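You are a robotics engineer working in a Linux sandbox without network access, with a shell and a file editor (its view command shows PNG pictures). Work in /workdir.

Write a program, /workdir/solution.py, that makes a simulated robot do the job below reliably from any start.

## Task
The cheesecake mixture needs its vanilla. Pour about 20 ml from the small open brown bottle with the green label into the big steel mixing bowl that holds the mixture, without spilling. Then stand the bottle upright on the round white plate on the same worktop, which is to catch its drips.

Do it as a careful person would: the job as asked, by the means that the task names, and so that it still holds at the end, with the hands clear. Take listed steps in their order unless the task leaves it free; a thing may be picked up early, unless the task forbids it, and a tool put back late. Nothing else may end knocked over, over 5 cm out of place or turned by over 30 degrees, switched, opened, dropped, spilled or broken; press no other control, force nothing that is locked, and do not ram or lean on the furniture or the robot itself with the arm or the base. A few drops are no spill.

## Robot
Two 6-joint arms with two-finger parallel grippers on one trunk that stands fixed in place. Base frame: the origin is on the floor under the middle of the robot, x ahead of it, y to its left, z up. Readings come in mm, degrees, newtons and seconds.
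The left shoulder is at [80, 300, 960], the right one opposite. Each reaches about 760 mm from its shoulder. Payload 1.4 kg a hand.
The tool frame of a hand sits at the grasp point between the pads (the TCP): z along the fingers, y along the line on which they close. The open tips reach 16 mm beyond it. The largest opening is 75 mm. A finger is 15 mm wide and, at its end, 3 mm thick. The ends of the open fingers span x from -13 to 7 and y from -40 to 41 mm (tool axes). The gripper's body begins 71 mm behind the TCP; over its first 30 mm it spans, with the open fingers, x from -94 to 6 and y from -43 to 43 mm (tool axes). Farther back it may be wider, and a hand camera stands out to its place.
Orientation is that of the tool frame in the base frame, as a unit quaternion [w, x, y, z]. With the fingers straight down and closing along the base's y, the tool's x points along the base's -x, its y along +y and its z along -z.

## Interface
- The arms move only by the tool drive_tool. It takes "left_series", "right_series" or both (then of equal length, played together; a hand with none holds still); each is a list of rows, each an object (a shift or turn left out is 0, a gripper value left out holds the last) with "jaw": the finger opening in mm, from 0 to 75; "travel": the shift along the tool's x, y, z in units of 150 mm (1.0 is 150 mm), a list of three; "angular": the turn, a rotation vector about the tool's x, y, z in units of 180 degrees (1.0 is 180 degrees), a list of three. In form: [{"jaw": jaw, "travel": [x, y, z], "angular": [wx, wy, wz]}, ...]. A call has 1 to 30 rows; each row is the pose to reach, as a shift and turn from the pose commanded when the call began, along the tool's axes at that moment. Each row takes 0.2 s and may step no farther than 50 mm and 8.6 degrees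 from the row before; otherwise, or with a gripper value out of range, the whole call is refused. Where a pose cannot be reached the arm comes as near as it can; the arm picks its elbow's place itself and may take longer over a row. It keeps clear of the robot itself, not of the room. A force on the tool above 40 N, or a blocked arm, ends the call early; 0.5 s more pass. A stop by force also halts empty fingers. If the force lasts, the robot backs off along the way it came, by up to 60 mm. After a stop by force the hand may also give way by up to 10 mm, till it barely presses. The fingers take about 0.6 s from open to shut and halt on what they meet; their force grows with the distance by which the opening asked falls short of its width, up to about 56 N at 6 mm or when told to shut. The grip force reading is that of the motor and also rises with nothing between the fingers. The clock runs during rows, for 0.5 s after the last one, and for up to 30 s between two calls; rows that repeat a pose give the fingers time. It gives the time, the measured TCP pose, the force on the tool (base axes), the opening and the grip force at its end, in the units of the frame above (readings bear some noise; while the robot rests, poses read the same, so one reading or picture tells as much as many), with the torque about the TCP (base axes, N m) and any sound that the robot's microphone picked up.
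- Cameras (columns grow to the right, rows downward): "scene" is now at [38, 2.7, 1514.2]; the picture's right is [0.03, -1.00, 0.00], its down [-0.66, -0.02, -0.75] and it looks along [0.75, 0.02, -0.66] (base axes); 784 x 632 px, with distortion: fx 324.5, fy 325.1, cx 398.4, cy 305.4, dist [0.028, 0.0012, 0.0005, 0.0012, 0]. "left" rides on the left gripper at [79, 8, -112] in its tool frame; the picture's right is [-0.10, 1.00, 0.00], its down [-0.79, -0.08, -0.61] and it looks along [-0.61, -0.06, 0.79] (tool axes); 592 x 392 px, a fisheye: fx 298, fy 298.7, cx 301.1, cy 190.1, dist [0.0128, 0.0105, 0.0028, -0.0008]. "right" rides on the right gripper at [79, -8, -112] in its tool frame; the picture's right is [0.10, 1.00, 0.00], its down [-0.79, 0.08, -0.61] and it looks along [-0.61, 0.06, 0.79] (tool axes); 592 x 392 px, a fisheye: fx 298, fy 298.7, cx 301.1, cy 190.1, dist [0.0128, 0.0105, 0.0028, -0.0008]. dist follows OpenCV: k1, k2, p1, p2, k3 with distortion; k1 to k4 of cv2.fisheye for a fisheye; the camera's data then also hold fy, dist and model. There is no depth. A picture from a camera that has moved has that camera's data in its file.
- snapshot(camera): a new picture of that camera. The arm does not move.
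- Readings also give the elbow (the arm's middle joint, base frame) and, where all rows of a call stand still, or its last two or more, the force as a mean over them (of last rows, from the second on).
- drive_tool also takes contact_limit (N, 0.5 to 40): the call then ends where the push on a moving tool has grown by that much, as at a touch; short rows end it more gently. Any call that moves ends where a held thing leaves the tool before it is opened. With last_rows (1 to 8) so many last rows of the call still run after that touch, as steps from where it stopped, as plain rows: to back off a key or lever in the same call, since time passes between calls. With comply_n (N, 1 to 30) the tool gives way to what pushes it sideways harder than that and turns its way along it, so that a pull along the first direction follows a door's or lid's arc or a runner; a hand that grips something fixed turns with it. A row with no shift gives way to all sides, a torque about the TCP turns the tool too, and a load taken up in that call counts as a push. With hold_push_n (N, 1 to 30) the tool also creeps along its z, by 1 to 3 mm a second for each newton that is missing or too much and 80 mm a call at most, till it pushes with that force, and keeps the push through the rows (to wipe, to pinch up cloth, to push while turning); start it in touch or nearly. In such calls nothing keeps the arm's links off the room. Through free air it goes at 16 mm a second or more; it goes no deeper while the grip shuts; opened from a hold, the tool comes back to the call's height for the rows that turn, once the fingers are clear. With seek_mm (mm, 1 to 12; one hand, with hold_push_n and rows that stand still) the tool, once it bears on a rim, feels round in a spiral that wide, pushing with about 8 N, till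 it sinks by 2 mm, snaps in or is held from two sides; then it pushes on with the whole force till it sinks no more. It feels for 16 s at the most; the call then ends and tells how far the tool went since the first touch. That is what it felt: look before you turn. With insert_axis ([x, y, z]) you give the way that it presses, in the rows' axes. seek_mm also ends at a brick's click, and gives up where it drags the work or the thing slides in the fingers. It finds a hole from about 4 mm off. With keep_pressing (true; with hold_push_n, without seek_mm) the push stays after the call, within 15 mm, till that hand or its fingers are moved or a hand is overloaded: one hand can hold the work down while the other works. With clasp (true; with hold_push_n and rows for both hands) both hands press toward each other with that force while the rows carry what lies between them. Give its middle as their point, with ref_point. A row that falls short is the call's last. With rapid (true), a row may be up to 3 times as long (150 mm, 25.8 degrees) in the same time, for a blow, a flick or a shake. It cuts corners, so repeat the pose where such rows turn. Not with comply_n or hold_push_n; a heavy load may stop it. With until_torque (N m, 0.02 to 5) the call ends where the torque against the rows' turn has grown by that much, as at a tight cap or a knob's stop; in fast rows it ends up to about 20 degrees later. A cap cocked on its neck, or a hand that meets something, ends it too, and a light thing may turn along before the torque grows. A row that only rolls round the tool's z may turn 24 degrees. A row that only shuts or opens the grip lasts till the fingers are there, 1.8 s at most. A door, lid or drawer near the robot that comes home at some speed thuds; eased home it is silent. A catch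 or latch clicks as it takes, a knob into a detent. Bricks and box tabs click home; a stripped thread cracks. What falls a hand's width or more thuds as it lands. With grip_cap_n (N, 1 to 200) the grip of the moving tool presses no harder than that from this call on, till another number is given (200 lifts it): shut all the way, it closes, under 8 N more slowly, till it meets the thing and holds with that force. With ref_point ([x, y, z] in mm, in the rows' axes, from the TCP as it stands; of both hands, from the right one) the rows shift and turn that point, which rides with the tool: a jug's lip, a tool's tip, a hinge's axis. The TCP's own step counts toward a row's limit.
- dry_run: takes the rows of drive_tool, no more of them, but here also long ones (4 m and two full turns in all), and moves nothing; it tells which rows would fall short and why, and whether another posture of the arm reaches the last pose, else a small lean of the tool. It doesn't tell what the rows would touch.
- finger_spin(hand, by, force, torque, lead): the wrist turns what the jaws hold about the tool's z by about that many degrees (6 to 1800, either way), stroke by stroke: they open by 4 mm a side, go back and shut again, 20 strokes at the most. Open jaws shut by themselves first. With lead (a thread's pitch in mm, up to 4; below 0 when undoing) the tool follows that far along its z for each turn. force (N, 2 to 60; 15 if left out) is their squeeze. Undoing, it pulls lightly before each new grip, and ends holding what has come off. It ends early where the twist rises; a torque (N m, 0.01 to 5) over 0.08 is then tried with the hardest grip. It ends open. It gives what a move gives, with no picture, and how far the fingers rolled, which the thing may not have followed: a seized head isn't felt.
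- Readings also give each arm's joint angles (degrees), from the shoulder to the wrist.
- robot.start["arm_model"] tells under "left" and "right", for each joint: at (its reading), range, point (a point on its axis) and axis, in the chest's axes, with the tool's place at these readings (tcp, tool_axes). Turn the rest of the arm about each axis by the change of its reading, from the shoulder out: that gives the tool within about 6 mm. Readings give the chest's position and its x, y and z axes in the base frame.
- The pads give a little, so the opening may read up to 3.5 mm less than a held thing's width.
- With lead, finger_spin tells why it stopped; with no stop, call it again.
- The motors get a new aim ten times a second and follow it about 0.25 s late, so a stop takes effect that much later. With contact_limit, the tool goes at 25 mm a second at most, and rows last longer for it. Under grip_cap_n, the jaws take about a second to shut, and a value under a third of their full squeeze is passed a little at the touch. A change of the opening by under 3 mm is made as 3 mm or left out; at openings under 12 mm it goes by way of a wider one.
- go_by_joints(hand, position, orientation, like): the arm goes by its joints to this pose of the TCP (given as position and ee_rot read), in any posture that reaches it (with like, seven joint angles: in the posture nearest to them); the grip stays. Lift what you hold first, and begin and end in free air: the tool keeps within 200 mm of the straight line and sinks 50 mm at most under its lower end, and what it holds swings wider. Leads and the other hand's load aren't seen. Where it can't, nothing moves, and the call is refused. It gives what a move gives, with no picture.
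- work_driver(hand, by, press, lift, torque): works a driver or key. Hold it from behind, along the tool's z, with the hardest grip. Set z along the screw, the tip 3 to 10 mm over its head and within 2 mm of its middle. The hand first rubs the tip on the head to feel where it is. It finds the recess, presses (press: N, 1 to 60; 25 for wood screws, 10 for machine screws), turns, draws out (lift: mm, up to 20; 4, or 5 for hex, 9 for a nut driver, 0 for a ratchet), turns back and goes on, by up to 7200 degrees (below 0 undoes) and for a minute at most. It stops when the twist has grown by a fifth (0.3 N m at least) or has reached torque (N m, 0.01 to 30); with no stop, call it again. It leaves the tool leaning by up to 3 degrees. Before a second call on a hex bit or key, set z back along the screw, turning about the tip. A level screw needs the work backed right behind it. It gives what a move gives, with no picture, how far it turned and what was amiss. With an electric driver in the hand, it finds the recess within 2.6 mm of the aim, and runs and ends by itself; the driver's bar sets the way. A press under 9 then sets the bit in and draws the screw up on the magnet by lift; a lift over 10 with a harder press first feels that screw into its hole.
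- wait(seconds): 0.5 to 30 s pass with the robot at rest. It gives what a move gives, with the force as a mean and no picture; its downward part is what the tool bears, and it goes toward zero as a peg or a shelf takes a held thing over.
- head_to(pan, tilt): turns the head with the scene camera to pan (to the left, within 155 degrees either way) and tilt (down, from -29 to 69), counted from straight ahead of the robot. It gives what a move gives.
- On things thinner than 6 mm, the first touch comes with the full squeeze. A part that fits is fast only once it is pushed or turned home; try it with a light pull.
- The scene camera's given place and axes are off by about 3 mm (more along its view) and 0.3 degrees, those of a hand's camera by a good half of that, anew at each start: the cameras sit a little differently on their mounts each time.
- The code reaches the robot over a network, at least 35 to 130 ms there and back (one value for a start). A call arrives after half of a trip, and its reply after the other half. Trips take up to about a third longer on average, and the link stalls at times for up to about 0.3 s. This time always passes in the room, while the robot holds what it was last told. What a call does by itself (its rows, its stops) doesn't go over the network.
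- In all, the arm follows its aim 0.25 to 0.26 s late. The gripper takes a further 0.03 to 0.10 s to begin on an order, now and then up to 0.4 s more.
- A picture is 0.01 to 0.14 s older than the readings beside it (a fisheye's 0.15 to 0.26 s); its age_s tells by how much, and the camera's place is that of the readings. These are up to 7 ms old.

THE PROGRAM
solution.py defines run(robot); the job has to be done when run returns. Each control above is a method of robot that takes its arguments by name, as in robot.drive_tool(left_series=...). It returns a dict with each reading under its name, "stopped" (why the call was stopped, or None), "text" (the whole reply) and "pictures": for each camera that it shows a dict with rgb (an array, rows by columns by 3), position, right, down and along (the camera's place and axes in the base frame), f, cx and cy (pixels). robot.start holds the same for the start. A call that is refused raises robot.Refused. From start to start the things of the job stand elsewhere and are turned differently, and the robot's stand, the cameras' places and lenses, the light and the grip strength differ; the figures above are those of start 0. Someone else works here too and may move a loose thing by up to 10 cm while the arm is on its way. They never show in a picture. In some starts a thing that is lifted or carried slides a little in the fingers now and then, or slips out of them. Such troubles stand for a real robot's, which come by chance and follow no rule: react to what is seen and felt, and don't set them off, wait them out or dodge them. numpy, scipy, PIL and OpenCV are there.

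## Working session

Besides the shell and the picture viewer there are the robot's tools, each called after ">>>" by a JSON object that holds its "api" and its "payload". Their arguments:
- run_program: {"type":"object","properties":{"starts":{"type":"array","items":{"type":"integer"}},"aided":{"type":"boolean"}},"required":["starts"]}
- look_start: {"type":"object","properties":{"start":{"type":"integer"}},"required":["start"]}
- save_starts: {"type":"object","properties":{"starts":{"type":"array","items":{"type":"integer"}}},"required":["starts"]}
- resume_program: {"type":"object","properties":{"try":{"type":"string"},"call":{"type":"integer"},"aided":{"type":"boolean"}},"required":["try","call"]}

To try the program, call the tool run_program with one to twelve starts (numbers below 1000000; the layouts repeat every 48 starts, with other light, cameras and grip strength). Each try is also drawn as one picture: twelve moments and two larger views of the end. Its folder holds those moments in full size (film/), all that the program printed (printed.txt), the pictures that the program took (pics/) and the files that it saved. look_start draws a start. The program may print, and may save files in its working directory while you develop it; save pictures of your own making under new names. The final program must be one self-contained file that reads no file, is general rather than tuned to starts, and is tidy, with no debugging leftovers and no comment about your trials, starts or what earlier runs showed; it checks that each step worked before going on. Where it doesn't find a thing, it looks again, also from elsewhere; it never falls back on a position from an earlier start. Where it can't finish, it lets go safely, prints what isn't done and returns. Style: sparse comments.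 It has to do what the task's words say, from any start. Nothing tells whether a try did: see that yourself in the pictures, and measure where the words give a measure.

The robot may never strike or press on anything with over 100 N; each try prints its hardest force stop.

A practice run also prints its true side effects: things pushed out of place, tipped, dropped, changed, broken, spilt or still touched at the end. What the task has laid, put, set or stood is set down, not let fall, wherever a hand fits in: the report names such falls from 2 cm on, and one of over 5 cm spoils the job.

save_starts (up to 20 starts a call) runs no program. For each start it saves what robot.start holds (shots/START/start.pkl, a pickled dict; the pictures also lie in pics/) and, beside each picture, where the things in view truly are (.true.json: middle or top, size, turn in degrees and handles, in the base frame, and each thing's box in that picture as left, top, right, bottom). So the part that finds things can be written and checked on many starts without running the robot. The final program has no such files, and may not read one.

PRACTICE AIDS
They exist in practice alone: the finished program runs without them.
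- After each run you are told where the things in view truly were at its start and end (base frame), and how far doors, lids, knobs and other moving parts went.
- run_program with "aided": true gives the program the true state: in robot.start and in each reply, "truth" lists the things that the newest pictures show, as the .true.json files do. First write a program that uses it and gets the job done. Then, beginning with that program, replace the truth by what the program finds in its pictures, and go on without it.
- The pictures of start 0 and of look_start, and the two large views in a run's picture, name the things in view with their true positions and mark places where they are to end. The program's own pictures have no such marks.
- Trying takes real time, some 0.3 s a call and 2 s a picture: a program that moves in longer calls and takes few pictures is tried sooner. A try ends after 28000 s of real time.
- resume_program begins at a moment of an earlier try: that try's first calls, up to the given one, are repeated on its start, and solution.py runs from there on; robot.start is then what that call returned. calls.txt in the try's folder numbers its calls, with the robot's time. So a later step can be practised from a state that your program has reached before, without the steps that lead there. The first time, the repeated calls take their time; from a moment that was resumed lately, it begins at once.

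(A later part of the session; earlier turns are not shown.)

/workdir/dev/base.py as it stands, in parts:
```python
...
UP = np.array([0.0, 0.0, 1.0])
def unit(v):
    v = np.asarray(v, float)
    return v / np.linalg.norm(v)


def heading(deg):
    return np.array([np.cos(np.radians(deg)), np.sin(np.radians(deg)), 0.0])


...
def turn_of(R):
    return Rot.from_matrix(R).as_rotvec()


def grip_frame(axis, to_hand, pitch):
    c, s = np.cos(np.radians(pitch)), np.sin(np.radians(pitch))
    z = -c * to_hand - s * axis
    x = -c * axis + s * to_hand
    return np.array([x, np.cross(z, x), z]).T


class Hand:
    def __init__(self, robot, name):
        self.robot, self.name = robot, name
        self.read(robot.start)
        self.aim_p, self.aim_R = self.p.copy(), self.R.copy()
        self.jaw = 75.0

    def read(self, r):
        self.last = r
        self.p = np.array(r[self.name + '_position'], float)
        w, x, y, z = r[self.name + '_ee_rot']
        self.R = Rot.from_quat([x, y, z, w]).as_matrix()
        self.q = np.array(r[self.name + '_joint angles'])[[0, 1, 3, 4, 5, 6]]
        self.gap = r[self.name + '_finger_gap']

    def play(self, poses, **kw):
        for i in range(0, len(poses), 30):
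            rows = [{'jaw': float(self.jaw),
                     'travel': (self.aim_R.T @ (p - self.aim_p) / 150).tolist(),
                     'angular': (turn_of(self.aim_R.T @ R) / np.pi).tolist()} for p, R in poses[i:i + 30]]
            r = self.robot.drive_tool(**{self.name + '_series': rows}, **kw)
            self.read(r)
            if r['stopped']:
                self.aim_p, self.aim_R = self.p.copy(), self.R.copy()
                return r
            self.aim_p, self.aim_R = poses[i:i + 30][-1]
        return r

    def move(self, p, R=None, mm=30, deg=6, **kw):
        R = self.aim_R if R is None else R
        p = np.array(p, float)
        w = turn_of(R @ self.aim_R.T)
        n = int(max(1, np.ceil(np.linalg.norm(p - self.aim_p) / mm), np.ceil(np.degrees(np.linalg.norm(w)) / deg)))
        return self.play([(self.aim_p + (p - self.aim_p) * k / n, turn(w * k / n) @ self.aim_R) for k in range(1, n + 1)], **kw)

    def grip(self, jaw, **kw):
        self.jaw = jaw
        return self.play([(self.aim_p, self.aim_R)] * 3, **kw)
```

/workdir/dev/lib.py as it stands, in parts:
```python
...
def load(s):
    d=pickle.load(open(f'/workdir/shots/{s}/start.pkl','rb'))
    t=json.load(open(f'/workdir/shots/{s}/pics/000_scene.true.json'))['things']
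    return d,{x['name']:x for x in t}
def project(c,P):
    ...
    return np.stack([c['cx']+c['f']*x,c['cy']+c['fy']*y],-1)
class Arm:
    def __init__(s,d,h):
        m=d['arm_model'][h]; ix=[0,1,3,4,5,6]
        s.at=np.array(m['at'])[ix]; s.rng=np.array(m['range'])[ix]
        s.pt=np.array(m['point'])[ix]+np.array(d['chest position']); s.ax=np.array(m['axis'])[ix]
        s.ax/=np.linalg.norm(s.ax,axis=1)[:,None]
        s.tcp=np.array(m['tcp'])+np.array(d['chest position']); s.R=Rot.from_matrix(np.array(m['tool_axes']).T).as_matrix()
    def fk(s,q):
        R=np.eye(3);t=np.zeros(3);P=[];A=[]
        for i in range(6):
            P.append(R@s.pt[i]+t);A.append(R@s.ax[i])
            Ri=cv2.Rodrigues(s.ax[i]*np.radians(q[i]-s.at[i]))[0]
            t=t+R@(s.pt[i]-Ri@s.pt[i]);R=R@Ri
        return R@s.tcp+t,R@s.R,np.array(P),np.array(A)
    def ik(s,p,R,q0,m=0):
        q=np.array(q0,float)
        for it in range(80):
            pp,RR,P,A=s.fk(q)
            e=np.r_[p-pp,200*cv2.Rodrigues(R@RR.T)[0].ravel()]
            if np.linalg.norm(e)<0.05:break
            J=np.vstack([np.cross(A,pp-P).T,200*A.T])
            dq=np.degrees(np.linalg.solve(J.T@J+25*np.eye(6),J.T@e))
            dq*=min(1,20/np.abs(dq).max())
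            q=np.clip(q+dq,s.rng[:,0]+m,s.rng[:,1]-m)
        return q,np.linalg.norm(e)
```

```bash
cd /workdir; ls runs/004_start8 runs/004_start8/pics | head -30; grep -v "^\[{" runs/004_start8/printed.txt | cut -c1-260 | head -90; head -30 runs/004_start8/calls.txt | cut -c1-200
```

```text
runs/004_start8:
calls.txt
film
film.png
pics
printed.txt
solution.py

runs/004_start8/pics:
000_left.json
000_left.png
000_right.json
000_right.png
000_scene.json
000_scene.png
003_left.json
003_left.png
004_scene.json
004_scene.png
006_left.json
006_left.png
010_right.json
010_right.png
012_left.json
012_left.png
013_right.json
013_right.png
015_left.json
015_left.png
018_left.json
up t 1.4 p [299.3 213.9 992.3] err [-0.4  0.  -3. ] [ 0.   0.6 -0.2] q [16.6  5.3 96.3 78.5 89.5 16.4] gap 75.0 F [-3.0, 1.4, -2.9] None []
time: 1.4
left_position: [299.3, 213.9, 992.3]
left_ee_rot: [-0.002, 0.002, 1.0, -0.004]
left_force: [-3.0, 1.4, -2.9]
left_wrist_torque: [-0.06, -0.08, -0.07]
left_finger_gap: 75.0
left_finger_force: 0.0
left_joint angles: [16.6, 5.3, 0.0, 96.3, 78.5, 89.5, 16.4]
left_elbow: [103.0, 286.9, 1223.0]
right_position: [397.4, -300.7, 884.4]
right_ee_rot: [0.001, 0.0, 1.0, 0.004]
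right_force: [-0.1, -0.3, -0.1]
right_wrist_torque: [0.01, -0.01, 0.0]
right_finger_gap: 75.0
right_finger_force: 0.0
right_joint angles: [-0.3, 26.7, 0.0, 93.3, 59.8, 89.6, -0.3]
right_elbow: [199.2, -300.9, 1196.0]
left joints allow a turn about the tool's z of: [140.0, -100.0]
chest position: [-0.1, 0.0, 959.9]
chest axes: [[1.0, 0.0, 0.0], [0.0, 1.0, 0.0], [0.0, 0.0, 1.0]]
head pan, tilt: [3.0, 42.8]
dict_keys(['stopped', 'text', 'time', 'left_position', 'left_ee_rot', 'left_force', 'left_wrist_torque', 'left_finger_gap', 'left_finger_force', 'left_joint angles', 'left_elbow', 'right_position', 'right_ee_rot', 'right_force', 'right_wrist_torque', 'right_fi
pre t 4.2 p [ 441.3   -8.1 1013.4] err [-0.5  1.3  5.4] [-0.8 -0.   0.2] q [ 42.8   8.7 106.5   5.4 103.7   8.8] gap 75.0 F [0.7, -0.1, 1.1] None []
taken
dict_keys(['stopped', 'text', 'taken', 'truth', 'pictures'])
pre2 t 5.5 p [482.4 -29.4 963.2] err [-4.   2.6  0.2] [0.1 0.5 0.2] q [ 41.2  21.3 101.5  -1.6 102.5   7.6] gap 75.0 F [-4.9, 4.5, 0.0] None []
up t 7.0 p [ 397.3 -300.1  992.6] err [-0.1  0.4 -1.8] [-0.1  0.3  0. ] q [-0.2 25.1 71.1 84.  89.6 -0.2] gap 75.0 F [-2.8, -0.5, -2.4] None []
look t 10.8 p [ 508.3 -227.5 1001.3] err [-1.7  1.5  1.3] [-0.7  0.1  0.1] q [ -6.   29.   73.7  62.5  31.8 -72.9] gap 75.0 F [-7.4, 3.6, -2.6] None []
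at t 12.4 p [538.2 -59.3 967.5] err [-1.8 -0.3  4.5] [-0.6 -0.3  0.2] q [ 39.5  33.8  82.5   3.7 101.    6.8] gap 75.0 F [-6.3, 4.3, -0.6] None []
grip t 13.9 p [538.5 -59.1 967.7] err [-1.5 -0.1  4.7] [-0.6 -0.3  0.2] q [ 39.4  33.8  82.5   3.7 100.9   6.8] gap 48.4 F [-4.6, 4.2, 0.0] None []
time: 13.9
left_position: [538.5, -59.1, 967.7]
left_ee_rot: [0.49, 0.197, 0.841, -0.119]
left_force: [-4.6, 4.2, 0.0]
left_mean force: [-4.75, 3.56, -0.01]
left_wrist_torque: [-0.07, -0.02, 0.01]
left_finger_gap: 48.4
left_finger_force: 51.3
left_joint angles: [39.4, 33.8, 0.0, 82.5, 3.7, 100.9, 6.8]
left_elbow: [189.1, 194.0, 1178.9]
right_position: [508.8, -228.3, 1001.3]
right_ee_rot: [0.393, -0.529, 0.689, 0.3]
right_force: [-4.3, 3.0, -1.8]
right_mean force: [-4.99, 2.47, -1.86]
right_wrist_torque: [-0.07, -0.03, -0.01]
right_finger_gap: 75.0
right_finger_force: 0.1
right_joint angles: [-6.1, 29.2, 0.0, 73.4, 62.6, 31.8, -72.9]
right_elbow: [208.1, -315.9, 1190.1]
left joints allow a turn about the tool's z of: [120.0, -110.0]
chest position: [-0.1, 0.0, 959.9]
chest axes: [[1.0, 0.0, 0.0], [0.0, 1.0, 0.0], [0.0, 0.0, 1.0]]
head pan, tilt: [3.0, 42.8]
lift t 16.3 p [ 536.9  -57.4 1124.3] err [-3.1  1.6 -8.7] [ 0.8  1.4 -0.1] q [ 39.4  47.   20.7  54.5 100.8   6.6] gap 48.4 F [-0.8, 0.5, -1.8] None []
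over t 17.4 p [ 551.3  -36.7 1120.7] err [-104.8 -132.9   -3.3] [  0.6   1.8 -39.2] q [ 37.7  48.3  18.9  55.8 104.2   8.4] gap 48.4 F [-2.7, 1.6, -3.0] None []
look t 19.4 p [ 519.1 -102.5 1129.8] err [ 0.1 -3.5 -0.2] [-0.2 -0.3 -0.5] q [ 16.3  31.1  39.4  66.4  61.9 -27.1] gap 75.0 F [-9.0, -3.8, -6.7] None []
tilt 20 t 21.4 p [ 580.6   -8.  1105.6] err [ -80.  -142.7  -14.7] [  1.    3.3 -38.7] q [28.2 47.1 25.  51.5 86.6 20.7] gap 48.4 F [-3.7, 1.8, -4.5] None []
tilt 40 t 23.6 p [ 575.   -25.6 1106.4] err [ -89.4 -142.6  -17.2] [  1.3   3.6 -38.6] q [25.9 41.4 40.  39.5 75.2 37. ] gap 48.4 F [14.5, -6.7, 5.4] None []
tilt 50 t 25.2 p [ 572.4  -31.4 1103.3] err [ -93.4 -141.7  -18.6] [  1.4   3.5 -38.4] q [24.7 38.  50.3 30.2 70.  45.7] gap 48.4 F [9.9, -4.6, 3.2] None []
tilt 55 t 26.3 p [ 571.7  -34.2 1101.2] err [ -94.7 -141.7  -17.5] [  1.3   3.2 -38.3] q [24.2 36.7 55.3 24.7 67.4 50.4] gap 48.4 F [8.0, -3.4, 1.1] None []
tilt 60 t 27.5 p [ 571.3  -36.1 1095.4] err [ -95.6 -141.3  -20.3] [  1.2   3.4 -38.3] q [23.6 35.6 60.8 18.7 65.  55.4] gap 48.4 F [8.0, -4.6, 0.7] None []
tilt 64 t 28.7 p [ 571.3  -37.7 1096.9] err [ -95.9 -141.4  -16.5] [  1.3   3.3 -38.2] q [23.3 35.2 63.2 15.2 63.4 59.3] gap 48.4 F [8.2, -4.4, 1.9] None []
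tilt 68 t 29.9 p [ 570.2  -39.4 1091.4] err [ -97.3 -141.9  -19.8] [  1.1   3.5 -38.1] q [23.  34.6 67.4  9.9 61.8 63.7] gap 48.4 F [-1.2, 0.1, -2.3] None []
tilt 71 t 30.8 p [ 569.9  -39.8 1093.1] err [ -97.8 -141.6  -16.5] [  1.4   3.4 -38.4] q [22.6 34.5 68.8  7.4 60.5 66.5] gap 48.4 F [8.0, -4.2, 1.4] None []
tilt 74 t 32.0 p [ 569.9  -41.2 1089.6] err [ -97.9 -142.4  -18.5] [  1.3   3.2 -38.1] q [22.6 34.3 71.8  2.9 59.7 69.9] gap 48.4 F [7.7, -3.7, -0.4] None []
tilt 77 t 33.2 p [ 570.6  -41.  1088.5] err [ -97.2 -141.9  -19.4] [  1.2   3.4 -37.8] q [22.3 34.2 73.9 -0.6 58.9 73.3] gap 48.4 F [5.8, -2.8, -0.5] None []
tilt 80 t 34.1 p [ 569.9  -41.1 1090.8] err [ -98.  -141.8  -17.6] [  1.3   3.4 -38.1] q [22.  34.1 75.3 -3.3 57.8 76.5] gap 48.4 F [6.1, -2.1, 0.4] None []
tilt 83 t 35.3 p [ 570.1  -41.8 1095.9] err [ -97.8 -142.5  -13. ] [  1.2   2.9 -38.3] q [21.9 34.1 76.3 -6.4 56.8 79.8] gap 48.4 F [9.0, -3.9, -0.1] None []
tilt 86 t 36.5 p [ 570.2  -41.8 1096.3] err [ -97.6 -142.7  -13.1] [  1.    2.9 -38.2] q [ 21.7  34.2  78.4 -10.5  56.3  83.7] gap 48.4 F [5.4, -2.1, 0.3] None []
tilt 89 t 37.5 p [ 569.9  -40.9 1099.2] err [ -97.9 -142.2  -10.6] [  0.9   2.8 -38.3] q [ 21.5  34.2  79.7 -13.7  55.3  87.3] gap 48.4 F [0.7, -0.5, -1.2] None []
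tilt 92 t 38.7 p [ 569.5  -41.6 1106.2] err [ -98.1 -143.4   -6.1] [  0.8   1.7 -38.5] q [ 21.4  34.2  80.7 -17.4  54.9  90.8] gap 48.4 F [6.1, -2.6, 0.2] None []
1 1.4 s drive_tool
2 4.2 s drive_tool
3 4.3 s snapshot
4 4.3 s snapshot
5 5.5 s drive_tool
6 5.6 s snapshot
7 7.0 s drive_tool
8 10.8 s drive_tool
9 10.8 s snapshot
10 12.4 s drive_tool
11 12.5 s snapshot
12 12.5 s snapshot
13 13.9 s drive_tool
14 14.0 s snapshot
15 16.3 s drive_tool
16 16.4 s snapshot
17 16.5 s snapshot
18 17.4 s drive_tool
19 19.4 s drive_tool
20 21.4 s drive_tool
21 21.4 s snapshot
22 21.5 s snapshot
23 21.6 s snapshot
24 23.6 s drive_tool
25 23.6 s snapshot
26 23.7 s snapshot
27 23.8 s snapshot
28 25.2 s drive_tool
29 25.2 s snapshot
30 25.3 s snapshot
```

View /workdir/runs/004_start8/film.png

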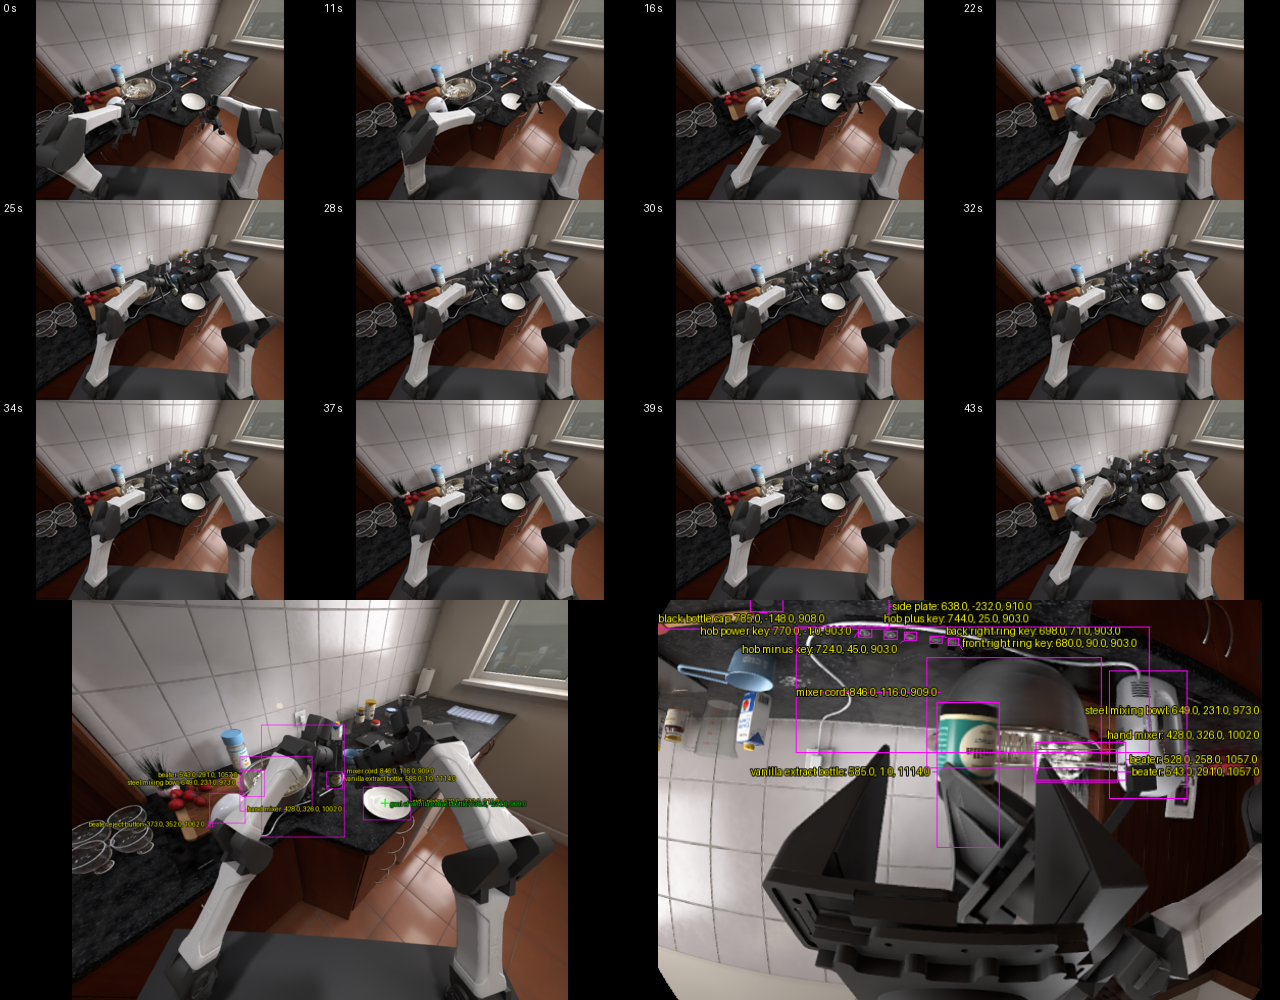

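```bash
cd /workdir; cat > dev/grid.py <<'E'
import sys, cv2, numpy as np, glob
# grid.py out cols scale rot files...
out=sys.argv[1]; cols=int(sys.argv[2]); sc=float(sys.argv[3]); crop=sys.argv[4]
ims=[]
for f in sys.argv[5:]:
    im=cv2.imread(f)
    if crop!='-':
        x0,y0,x1,y1=map(int,crop.split(',')); im=im[y0:y1,x0:x1]
    im=cv2.resize(im,None,fx=sc,fy=sc,interpolation=cv2.INTER_CUBIC if sc>1 else cv2.INTER_AREA)
    cv2.putText(im,f.split('/')[-1][:-4],(3,14),0,0.5,(0,255,255),1)
    ims.append(im)
h=max(i.shape[0] for i in ims); w=max(i.shape[1] for i in ims)
ims=[np.pad(i,((0,h-i.shape[0]),(0,w-i.shape[1]),(0,0))) for i in ims]
while len(ims)%cols: ims.append(ims[0]*0)
cv2.imwrite(out,np.vstack([np.hstack(ims[i:i+cols]) for i in range(0,len(ims),cols)]))
E
P=runs/004_start8/pics; ls $P | grep png | tr '\n' ' '; python3 dev/grid.py dev/z.png 3 1 - $P/003_left.png $P/006_left.png $P/010_right.png $P/012_left.png $P/013_right.png $P/015_left.png $P/018_left.png $P/078_left.png $P/079_right.png; head -1 runs/004_start8/printed.txt | cut -c1-900
```

```text
000_left.png 000_right.png 000_scene.png 003_left.png 004_scene.png 006_left.png 010_right.png 012_left.png 013_right.png 015_left.png 018_left.png 019_scene.png 023_left.png 024_right.png 026_scene.png 028_left.png 029_right.png 030_scene.png 032_left.png 033_right.png 034_scene.png 036_left.png 037_right.png 038_scene.png 040_left.png 041_right.png 042_scene.png 044_left.png 045_right.png 046_scene.png 048_left.png 049_right.png 050_scene.png 052_left.png 053_right.png 054_scene.png 056_left.png 057_right.png 058_scene.png 060_left.png 061_right.png 062_scene.png 064_left.png 065_right.png 066_scene.png 068_left.png 069_right.png 070_scene.png 072_left.png 073_right.png 074_scene.png 076_left.png 077_right.png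 078_scene.png 080_left.png 081_right.png 082_scene.png 085_left.png 086_right.png 087_scene.png [{'name': 'vanilla extract bottle', 'centre': [540.0, -59.0, 962.0], 'size': [49.0, 49.0, 124.0], 'yaw': -81.0, 'tilt': 0, 'foot_top_z': [900.0, 1023.0]}, {'name': 'steel mixing bowl', 'centre': [649.0, 231.0, 973.0], 'size': [285.0, 285.0, 139.0], 'yaw': -45.0, 'tilt': 0, 'foot_top_z': [903.0, 1042.0]}, {'name': 'side plate', 'centre': [638.0, -232.0, 910.0], 'size': [200.0, 197.0, 20.0], 'yaw': 125.0, 'tilt': 0, 'foot_top_z': [900.0, 920.0]}][ WARN:0@0.052] global loadsave.cpp:275 findDecoder imread_('runs/004_start8/pics/078_left.png'): can't open/read file: check file path/integrity
Traceback (most recent call last):
  File "/workdir/dev/grid.py", line 9, in <module>
    im=cv2.resize(im,None,fx=sc,fy=sc,interpolation=cv2.INTER_CUBIC if sc>1 else cv2.INTER_AREA)
cv2.error: OpenCV(4.12.0) /io/opencv/modules/imgproc/src/resize.cpp:4208: error: (-215:Assertion failed) !ssize.empty() in function 'resize'
```

```bash
cd /workdir; P=runs/004_start8/pics; python3 dev/grid.py dev/z.png 3 1 - $P/003_left.png $P/006_left.png $P/010_right.png $P/012_left.png $P/013_right.png $P/015_left.png $P/072_left.png $P/080_left.png $P/081_right.png
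```

```text
(no output)
```

View /workdir/dev/z.png

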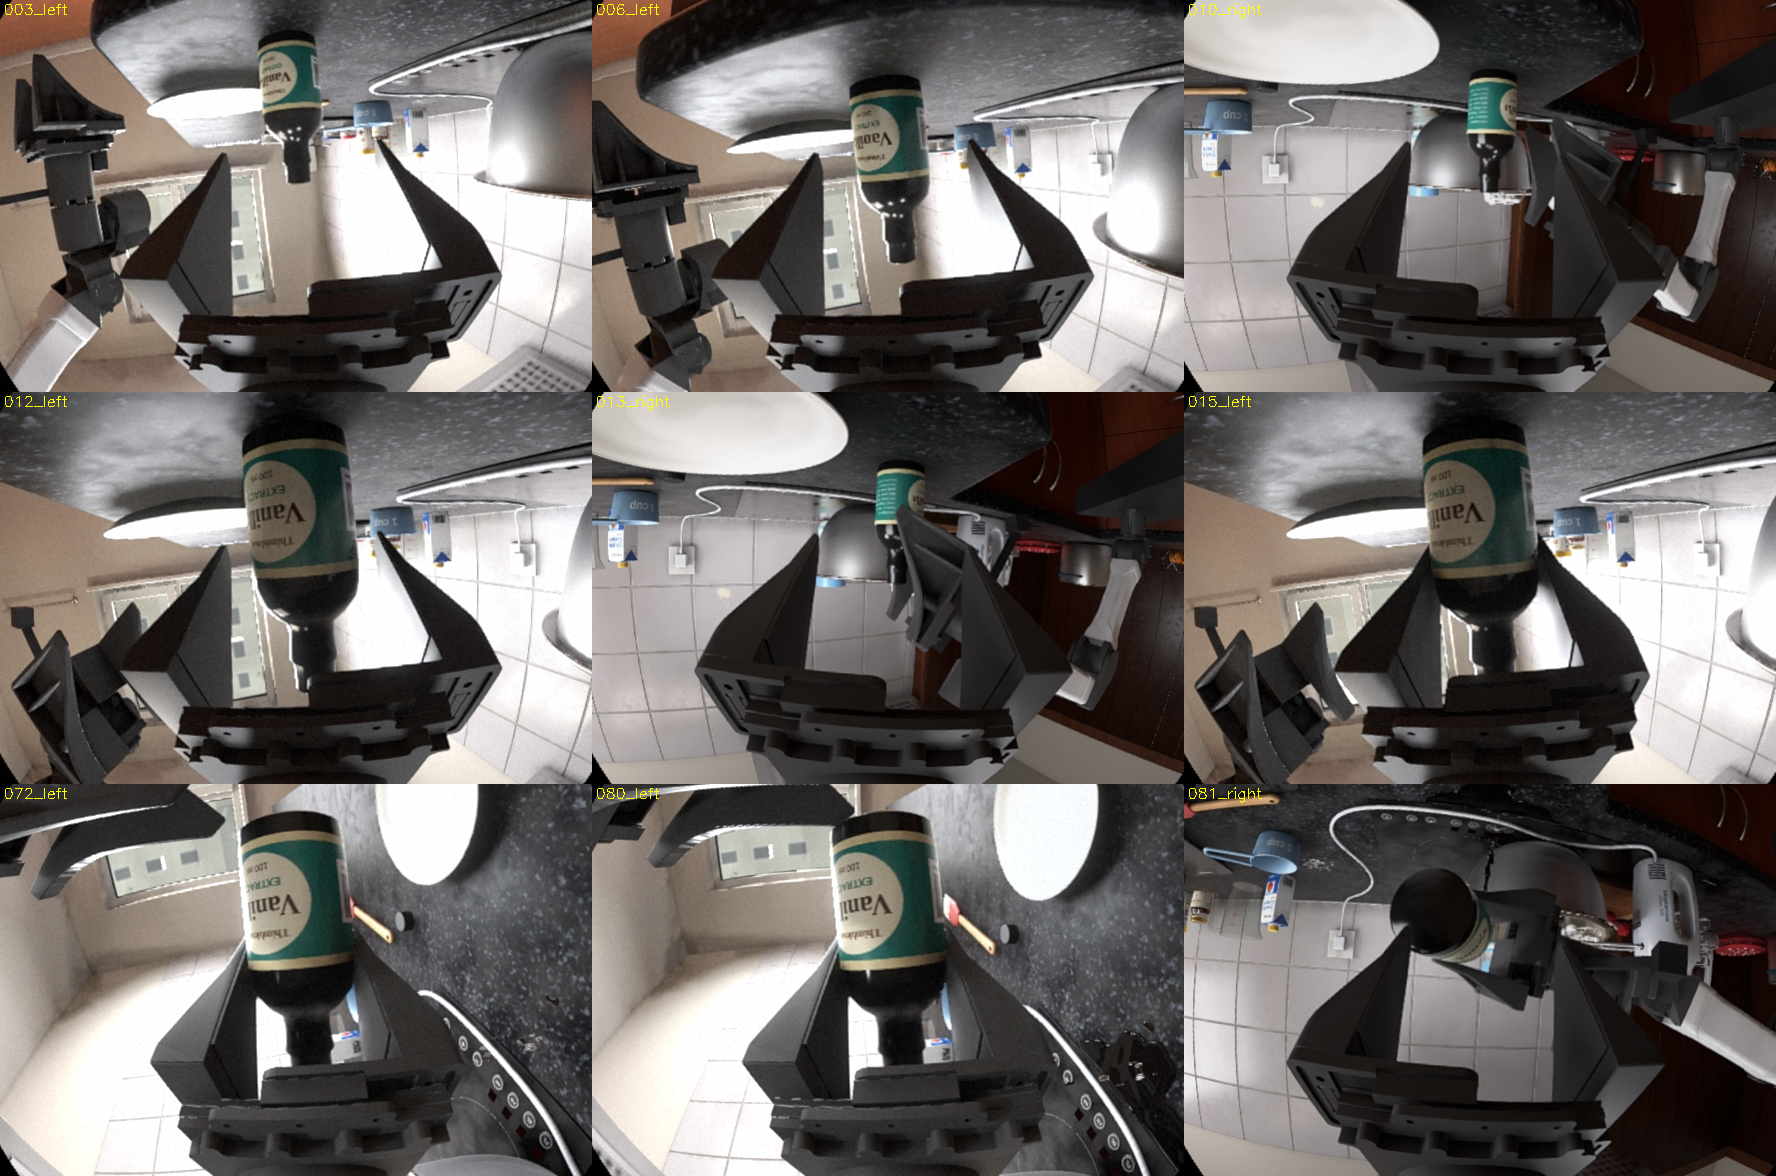

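```bash
cd /workdir; P=runs/004_start8/pics; python3 dev/grid.py dev/z.png 5 3 250,0,360,130 $P/065_right.png $P/069_right.png $P/073_right.png $P/077_right.png $P/081_right.png;  python3 dev/grid.py dev/z2.png 5 1.65 392,180,592,392 $P/064_left.png $P/068_left.png $P/072_left.png $P/076_left.png $P/080_left.png; python3 -c "
import cv2,numpy as np
a=cv2.imread('dev/z.png');b=cv2.imread('dev/z2.png');im=np.vstack([a,b[:,:a.shape[1]]]);cv2.imwrite('dev/z.png',(255*(im/255.)**0.6).astype('uint8'))"
```

```text
(no output)
```

View /workdir/dev/z.png

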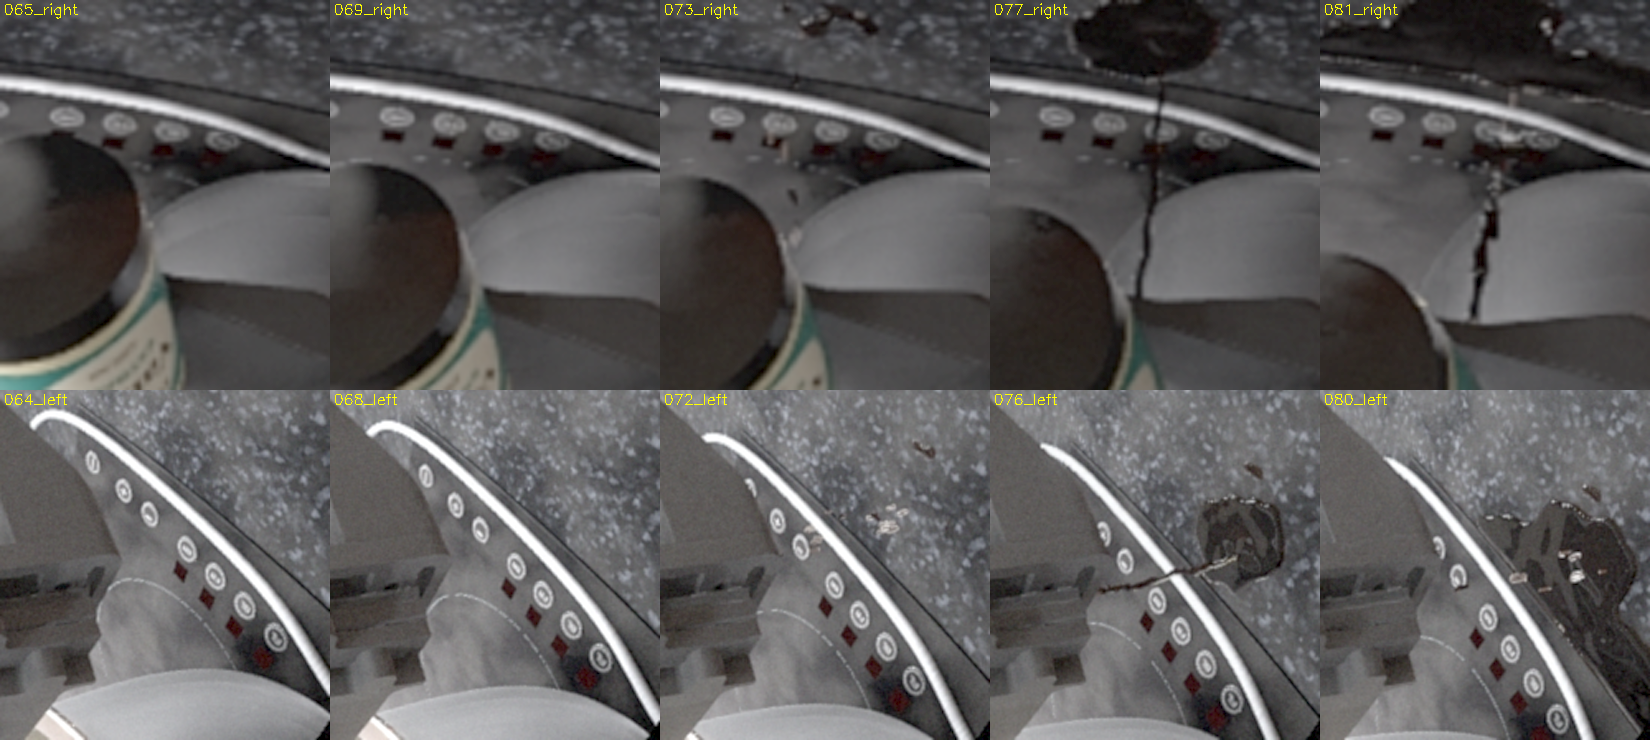

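```bash
cd /workdir; cat >> dev/lib.py <<'E'
def cam(f):
    c=json.load(open(f.replace('.png','.json'))); c['rgb']=cv2.imread(f)[...,::-1].copy()
    for k in ('position','right','down','along'): c[k]=np.array(c[k])
    return c
def rays(c,uv):
    uv=np.asarray(uv,float).reshape(-1,1,2)
    K=np.array([[c['f'],0,c['cx']],[0,c['fy'],c['cy']],[0,0,1]])
    if c['model']=='fisheye': n=cv2.fisheye.undistortPoints(uv,K,np.array(c['dist'],float))[:,0]
    else: n=cv2.undistortPoints(uv,K,np.array(c['dist'],float))[:,0]
    v=np.c_[n,np.ones(len(n))]@np.array([c['right'],c['down'],c['along']])
    return v/np.linalg.norm(v,axis=1)[:,None]
E
cat > dev/fing.py <<'E'
import sys; sys.path.insert(0,'dev')
from lib import *
d,t=load(8); c0=d['pictures']['left']
w,x,y,z=d['left_ee_rot']; R=Rot.from_quat([x,y,z,w]).as_matrix(); p=np.array(d['left_position'])
c=cam('runs/004_start8/pics/003_left.png')
c['position']=R.T@(c0['position']-p)
for k in('right','down','along'): c[k]=R.T@c0[k]
print({k:c[k].round(3) for k in('position','right','down','along')})
X,Zz=np.meshgrid(np.arange(-110,30,.2),np.arange(30,-90,-.2))
ims=[]
for yy in(-37.5,37.5):
    uv=project(c,np.stack([X,X*0+yy,Zz],-1)).astype('f4')
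    im=cv2.remap(c['rgb'],uv[...,0],uv[...,1],cv2.INTER_CUBIC); im=(255*(im/255.)**.5).astype('uint8')
    for a in range(-100,30,10): im[::6,int((a+110)*5)]=(255,0,0); cv2.putText(im,str(a),(int((a+110)*5),10),0,.4,(255,0,0))
    for a in range(-80,30,10): im[int((30-a)*5),::6]=(255,0,0); cv2.putText(im,str(a),(0,int((30-a)*5)),0,.4,(255,0,0))
    ims.append(im)
b=cv2.imread('runs/004_start8/pics/006_left.png')[60:280,230:370,::-1]
b=cv2.resize(b,None,fx=600/220,fy=600/220,interpolation=cv2.INTER_CUBIC)[::-1,::-1]
cv2.imwrite('dev/z.png',np.hstack(ims+[b[:600]])[...,::-1])
E
python3 dev/fing.py
```

```text
{'position': array([  79.124,    8.199, -112.946]), 'right': array([-0.098,  0.995,  0.   ]), 'down': array([-0.788, -0.077, -0.61 ]), 'along': array([-0.607, -0.06 ,  0.792])}
```

View /workdir/dev/z.png

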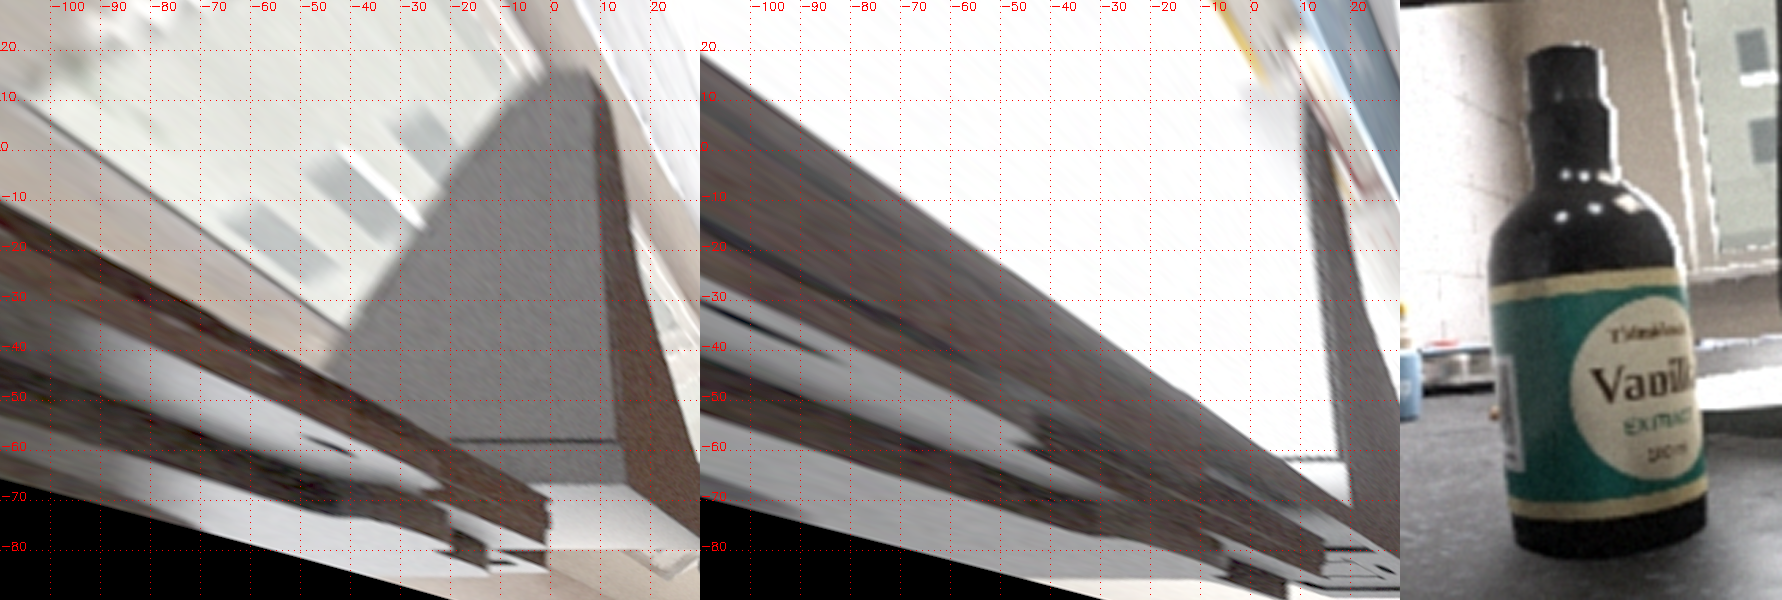

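```bash
cd /workdir; cat > dev/post.py <<'E'
import sys; sys.path.insert(0,'dev')
from lib import *
from base import *
d,t=load(0); A=Arm(d,'left')
def pour(W,off,az,el,tilt,phi,h,z,back=0):
    dd=heading(az); n=heading(az+90)
    T=np.radians(tilt); b=UP*np.cos(T)+dd*np.sin(T); up=UP*np.sin(T)-dd*np.cos(T)
    u=n*np.cos(np.radians(el))+up*np.sin(np.radians(el))
    R=grip_frame(b,u,phi); p=np.array([W[0]+off[0],W[1]+off[1],z])-dd*(124-h+back)
    return p,R
for W in [(720,302),(649,231)]:
  for az in [100,115]:
    for el,z in [(0,1150),(0,1130),(10,1150),(10,1130)]:
        out=[]
        for tilt,back,zz in [(0,170,1040),(25,130,1085),(45,70,min(z,1120)),(60,0,z),(75,0,z),(95,0,z)]:
            p,R=pour(W,(5,-65),az,el*min(1,tilt/75),tilt,26,62,zz,back)
            q,e=A.ik(p,R,[10,40,70,10,90,tilt]); P=A.fk(q)[2]
            out.append(f"{q[2]:.0f}/e{e:.0f}")
            if tilt==95: w=f"{q.round()} J5 {np.round(P[4]-[W[0],W[1],0])} J4 {np.round(P[3]-[W[0],W[1],0])}"
        print(W,az,el,z,*out,w)
E
python3 dev/post.py
```

```text
(720, 302) 100 0 1150 30/e92 30/e58 30/e23 26/e0 49/e0 63/e0 [  4.  44.  63. -19.  78.  95.] J5 [-133.  -38. 1180.] J4 [-206.  -33. 1137.]
(720, 302) 100 0 1130 30/e92 30/e58 30/e23 39/e0 55/e0 66/e0 [  4.  45.  66. -23.  78.  95.] J5 [-133.  -38. 1160.] J4 [-206.  -33. 1117.]
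(720, 302) 100 10 1150 30/e92 30/e64 30/e34 30/e14 26/e0 53/e0 [ 4. 45. 53. -1. 77. 97.] J5 [-126.  -36. 1202.] J4 [-204.  -31. 1172.]
(720, 302) 100 10 1130 30/e92 30/e64 30/e34 3/e4 39/e0 58/e0 [ 4. 45. 58. -6. 77. 97.] J5 [-126.  -36. 1182.] J4 [-204.  -31. 1152.]
(720, 302) 115 0 1150 30/e150 30/e101 30/e48 10/e2 47/e0 62/e0 [  8.  44.  62. -18.  97.  94.] J5 [-136.  -74. 1180.] J4 [-207.  -65. 1137.]
(720, 302) 115 0 1130 30/e150 30/e101 30/e48 34/e0 53/e0 66/e0 [  8.  45.  66. -23.  97.  94.] J5 [-136.  -74. 1160.] J4 [-207.  -65. 1117.]
(720, 302) 115 10 1150 30/e150 30/e108 30/e61 30/e21 14/e1 53/e0 [  8.  45.  53.  -1.  96. 100.] J5 [-129.  -73. 1202.] J4 [-206.  -62. 1171.]
(720, 302) 115 10 1130 30/e150 30/e108 30/e61 30/e11 35/e0 58/e0 [  8.  45.  58.  -6.  96. 100.] J5 [-129.  -73. 1182.] J4 [-206.  -62. 1151.]
(649, 231) 100 0 1150 2/e81 32/e32 40/e0 65/e0 77/e0 87/e0 [ 13.  29.  87. -28.  87.  95.] J5 [-133.  -38. 1180.] J4 [-204.  -22. 1137.]
(649, 231) 100 0 1130 2/e81 32/e32 40/e0 71/e0 81/e0 90/e0 [ 13.  30.  90. -32.  87.  95.] J5 [-133.  -38. 1160.] J4 [-204.  -22. 1117.]
(649, 231) 100 10 1150 2/e81 32/e37 16/e1 54/e0 66/e0 80/e0 [ 13.  28.  80. -12.  86.  98.] J5 [-126.  -37. 1202.] J4 [-202.  -20. 1171.]
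(649, 231) 100 10 1130 2/e81 32/e37 16/e1 61/e0 71/e0 84/e0 [ 13.  29.  84. -16.  86.  98.] J5 [-126.  -37. 1182.] J4 [-202.  -20. 1151.]
(649, 231) 115 0 1150 32/e124 30/e77 2/e17 60/e0 73/e0 84/e0 [ 18.  31.  84. -27. 107.  94.] J5 [-136.  -74. 1180.] J4 [-205.  -52. 1137.]
(649, 231) 115 0 1130 32/e124 30/e77 2/e17 66/e0 78/e0 87/e0 [ 18.  32.  87. -31. 107.  94.] J5 [-136.  -74. 1160.] J4 [-205.  -52. 1117.]
(649, 231) 115 10 1150 32/e124 31/e84 9/e35 45/e0 61/e0 78/e0 [ 17.  30.  78. -11. 105. 101.] J5 [-129.  -73. 1202.] J4 [-203.  -50. 1172.]
(649, 231) 115 10 1130 32/e124 31/e84 9/e35 53/e0 67/e0 81/e0 [ 17.  31.  81. -15. 105. 101.] J5 [-129.  -73. 1182.] J4 [-203.  -50. 1152.]
```

```bash
cd /workdir; python3 - <<'E'
s=open('dev/base.py').read()
s=s.replace('''class Hand:
    def __init__(self, robot, name):
        self.robot, self.name = robot, name
''','''class Arm:
    JOINTS = [0, 1, 3, 4, 5, 6]

    def __init__(self, start, name):
        m, j = start['arm_model'][name], self.JOINTS
        chest, axes = np.array(start['chest position']), np.array(start['chest axes'])
        self.at, self.range = np.array(m['at'])[j], np.array(m['range'])[j]
        self.points = np.array(m['point'])[j] @ axes + chest
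        self.axes = np.array([unit(a) for a in np.array(m['axis'])[j] @ axes])
        self.tcp = np.array(m['tcp']) @ axes + chest
        self.R = Rot.from_matrix((np.array(m['tool_axes']) @ axes).T).as_matrix()
        self.shoulder = self.points[0]

    def forward(self, q):
        R, t, points, axes = np.eye(3), np.zeros(3), [], []
        for p, a, angle in zip(self.points, self.axes, np.radians(q - self.at)):
            points.append(R @ p + t)
            axes.append(R @ a)
            step = cv2.Rodrigues(a * angle)[0]
            t, R = t + R @ (p - step @ p), R @ step
        return R @ self.tcp + t, R @ self.R, np.array(points), np.array(axes)

    def solve(self, p, R, q, bend=18):
        low, high = self.range[:, 0] + 2, self.range[:, 1] - 2
        low[2] = bend
        q = np.clip(q, low, high)
        for _ in range(40):
            at, frame, points, axes = self.forward(q)
            miss = np.r_[p - at, 200 * cv2.Rodrigues(R @ frame.T)[0].ravel()]
            if np.linalg.norm(miss) < 0.5:
                return q
            J = np.vstack([np.cross(axes, at - points).T, 200 * axes.T])
            step = np.degrees(np.linalg.solve(J.T @ J + 25 * np.eye(6), J.T @ miss))
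            q = np.clip(q + step * min(1, 15 / np.abs(step).max()), low, high)
        return None


class Hand:
    def __init__(self, robot, name):
        self.robot, self.name = robot, name
        self.arm = Arm(robot.start, name)
''')
s=s.replace('''    def move(self''','''    def reaches(self, p, R, bend=18):
        return any(self.arm.solve(p, R, q, bend) is not None for q in (self.q, self.arm.at))

    def within(self, p, R, bend=28):
        p = np.array(p, float)
        inward = unit((self.arm.shoulder - p) * [1, 1, 0])
        for d in range(0, 250, 8):
            if self.reaches(p + d * inward, R, bend):
                return p + d * inward
        return p

    def move(self''')
s=s.replace('''            if r['stopped']:
''','''            odd = [l for l in r['text'].split('\\n') if not l.startswith(('left', 'right', 'time', 'chest', 'head'))]
            if odd: print('ODD', odd)
            if r['stopped'] or np.linalg.norm(self.p - poses[i:i + 30][-1][0]) > 25:
''')
open('dev/base.py','w').write(s)
E
cat > dev/ecommon.py <<'E'
def show(h, tag):
    e = np.degrees(turn_of(h.R @ h.aim_R.T))
    print(tag, 't', h.last['time'], 'p', h.p.round(1), 'err', (h.p - h.aim_p).round(1), e.round(1), 'q', h.q, 'gap', h.gap, 'F', h.last[h.name + '_force'], h.last['stopped'])

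PHI, HG = 26, 62
def pose(W, tilt, back=0, z=1145, az=108, el=4):
    d = heading(az); n = heading(az + 90); t = np.radians(tilt)
    b = UP * np.cos(t) + d * np.sin(t); up = UP * np.sin(t) - d * np.cos(t)
    el = np.radians(el)
    R = grip_frame(b, n * np.cos(el) + up * np.sin(el), PHI)
    return np.array([W[0] + 5, W[1] - 65, z]) - (124 - HG + back) * d, R

def truth(r, name):
    return [x for x in r['truth'] if x['name'] == name]

def pick(robot, L, B):
    az = np.degrees(np.arctan2(B[1] - 300, B[0] - 60)) + 12
    f = heading(az); G = grip_frame(UP, -f, PHI)
    g = np.array([B[0], B[1], 900. + HG])
    L.move(L.aim_p + [0, -30, 110]); show(L, 'up')
    L.move(g - 100 * f + [0, 0, 40], G); show(L, 'pre')
    robot.snapshot(camera='left')
    L.move(g - 55 * f, G); show(L, 'pre2')
    robot.snapshot(camera='left')
    L.move(g, G, mm=12); show(L, 'at')
    robot.snapshot(camera='left')
    r = L.grip(0); show(L, 'grip')
    robot.snapshot(camera='left')
    L.move(L.aim_p + [0, 0, 60], mm=20); show(L, 'lift')
E
cat > dev/e2.py <<'E'
def run(robot):
    B = np.array(truth(robot.start, 'vanilla extract bottle')[0]['centre']); W = np.array(truth(robot.start, 'steel mixing bowl')[0]['centre'])
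    L = Hand(robot, 'left'); Rh = Hand(robot, 'right')
    pick(robot, L, B)
    for tilt, back, z in [(15, 130, 1090), (45, 60, 1135), (65, 0, 1145)]:
        p, R = pose(W, tilt, back, z)
        L.move(L.within(p, R), R); show(L, 'way')
    Rh.move(Rh.aim_p + [0, 0, 110]); show(Rh, 'up')
    R = grip_frame(UP, -heading(52), 36)
    Rh.move(Rh.within([W[0] - 120, W[1] - 270, 1080], R), R); show(Rh, 'look')
    robot.snapshot(camera='scene')
    for tilt in [72, 76, 79, 81, 83, 84, 85, 86, 87, 88, 89, 90]:
        L.move(*pose(W, tilt), deg=2, mm=20); show(L, f'tilt {tilt}')
        robot.wait(seconds=1)
        robot.snapshot(camera='left'); r = robot.snapshot(camera='right')
        print(truth(r, 'vanilla extract bottle'))
    robot.snapshot(camera='scene')
    L.move(*pose(W, 65))
    robot.snapshot(camera='left'); robot.snapshot(camera='right'); r = robot.snapshot(camera='scene')
    Rh.move(Rh.aim_p + [-80, -150, 0])
    for tilt, back, z in [(45, 60, 1135), (15, 130, 1090)]:
        p, R = pose(W, tilt, back, z)
        L.move(L.within(p, R), R); show(L, 'way')
    robot.snapshot(camera='scene')
E
cat dev/base.py dev/ecommon.py dev/e2.py > solution.py
```

```text
(no output)
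```

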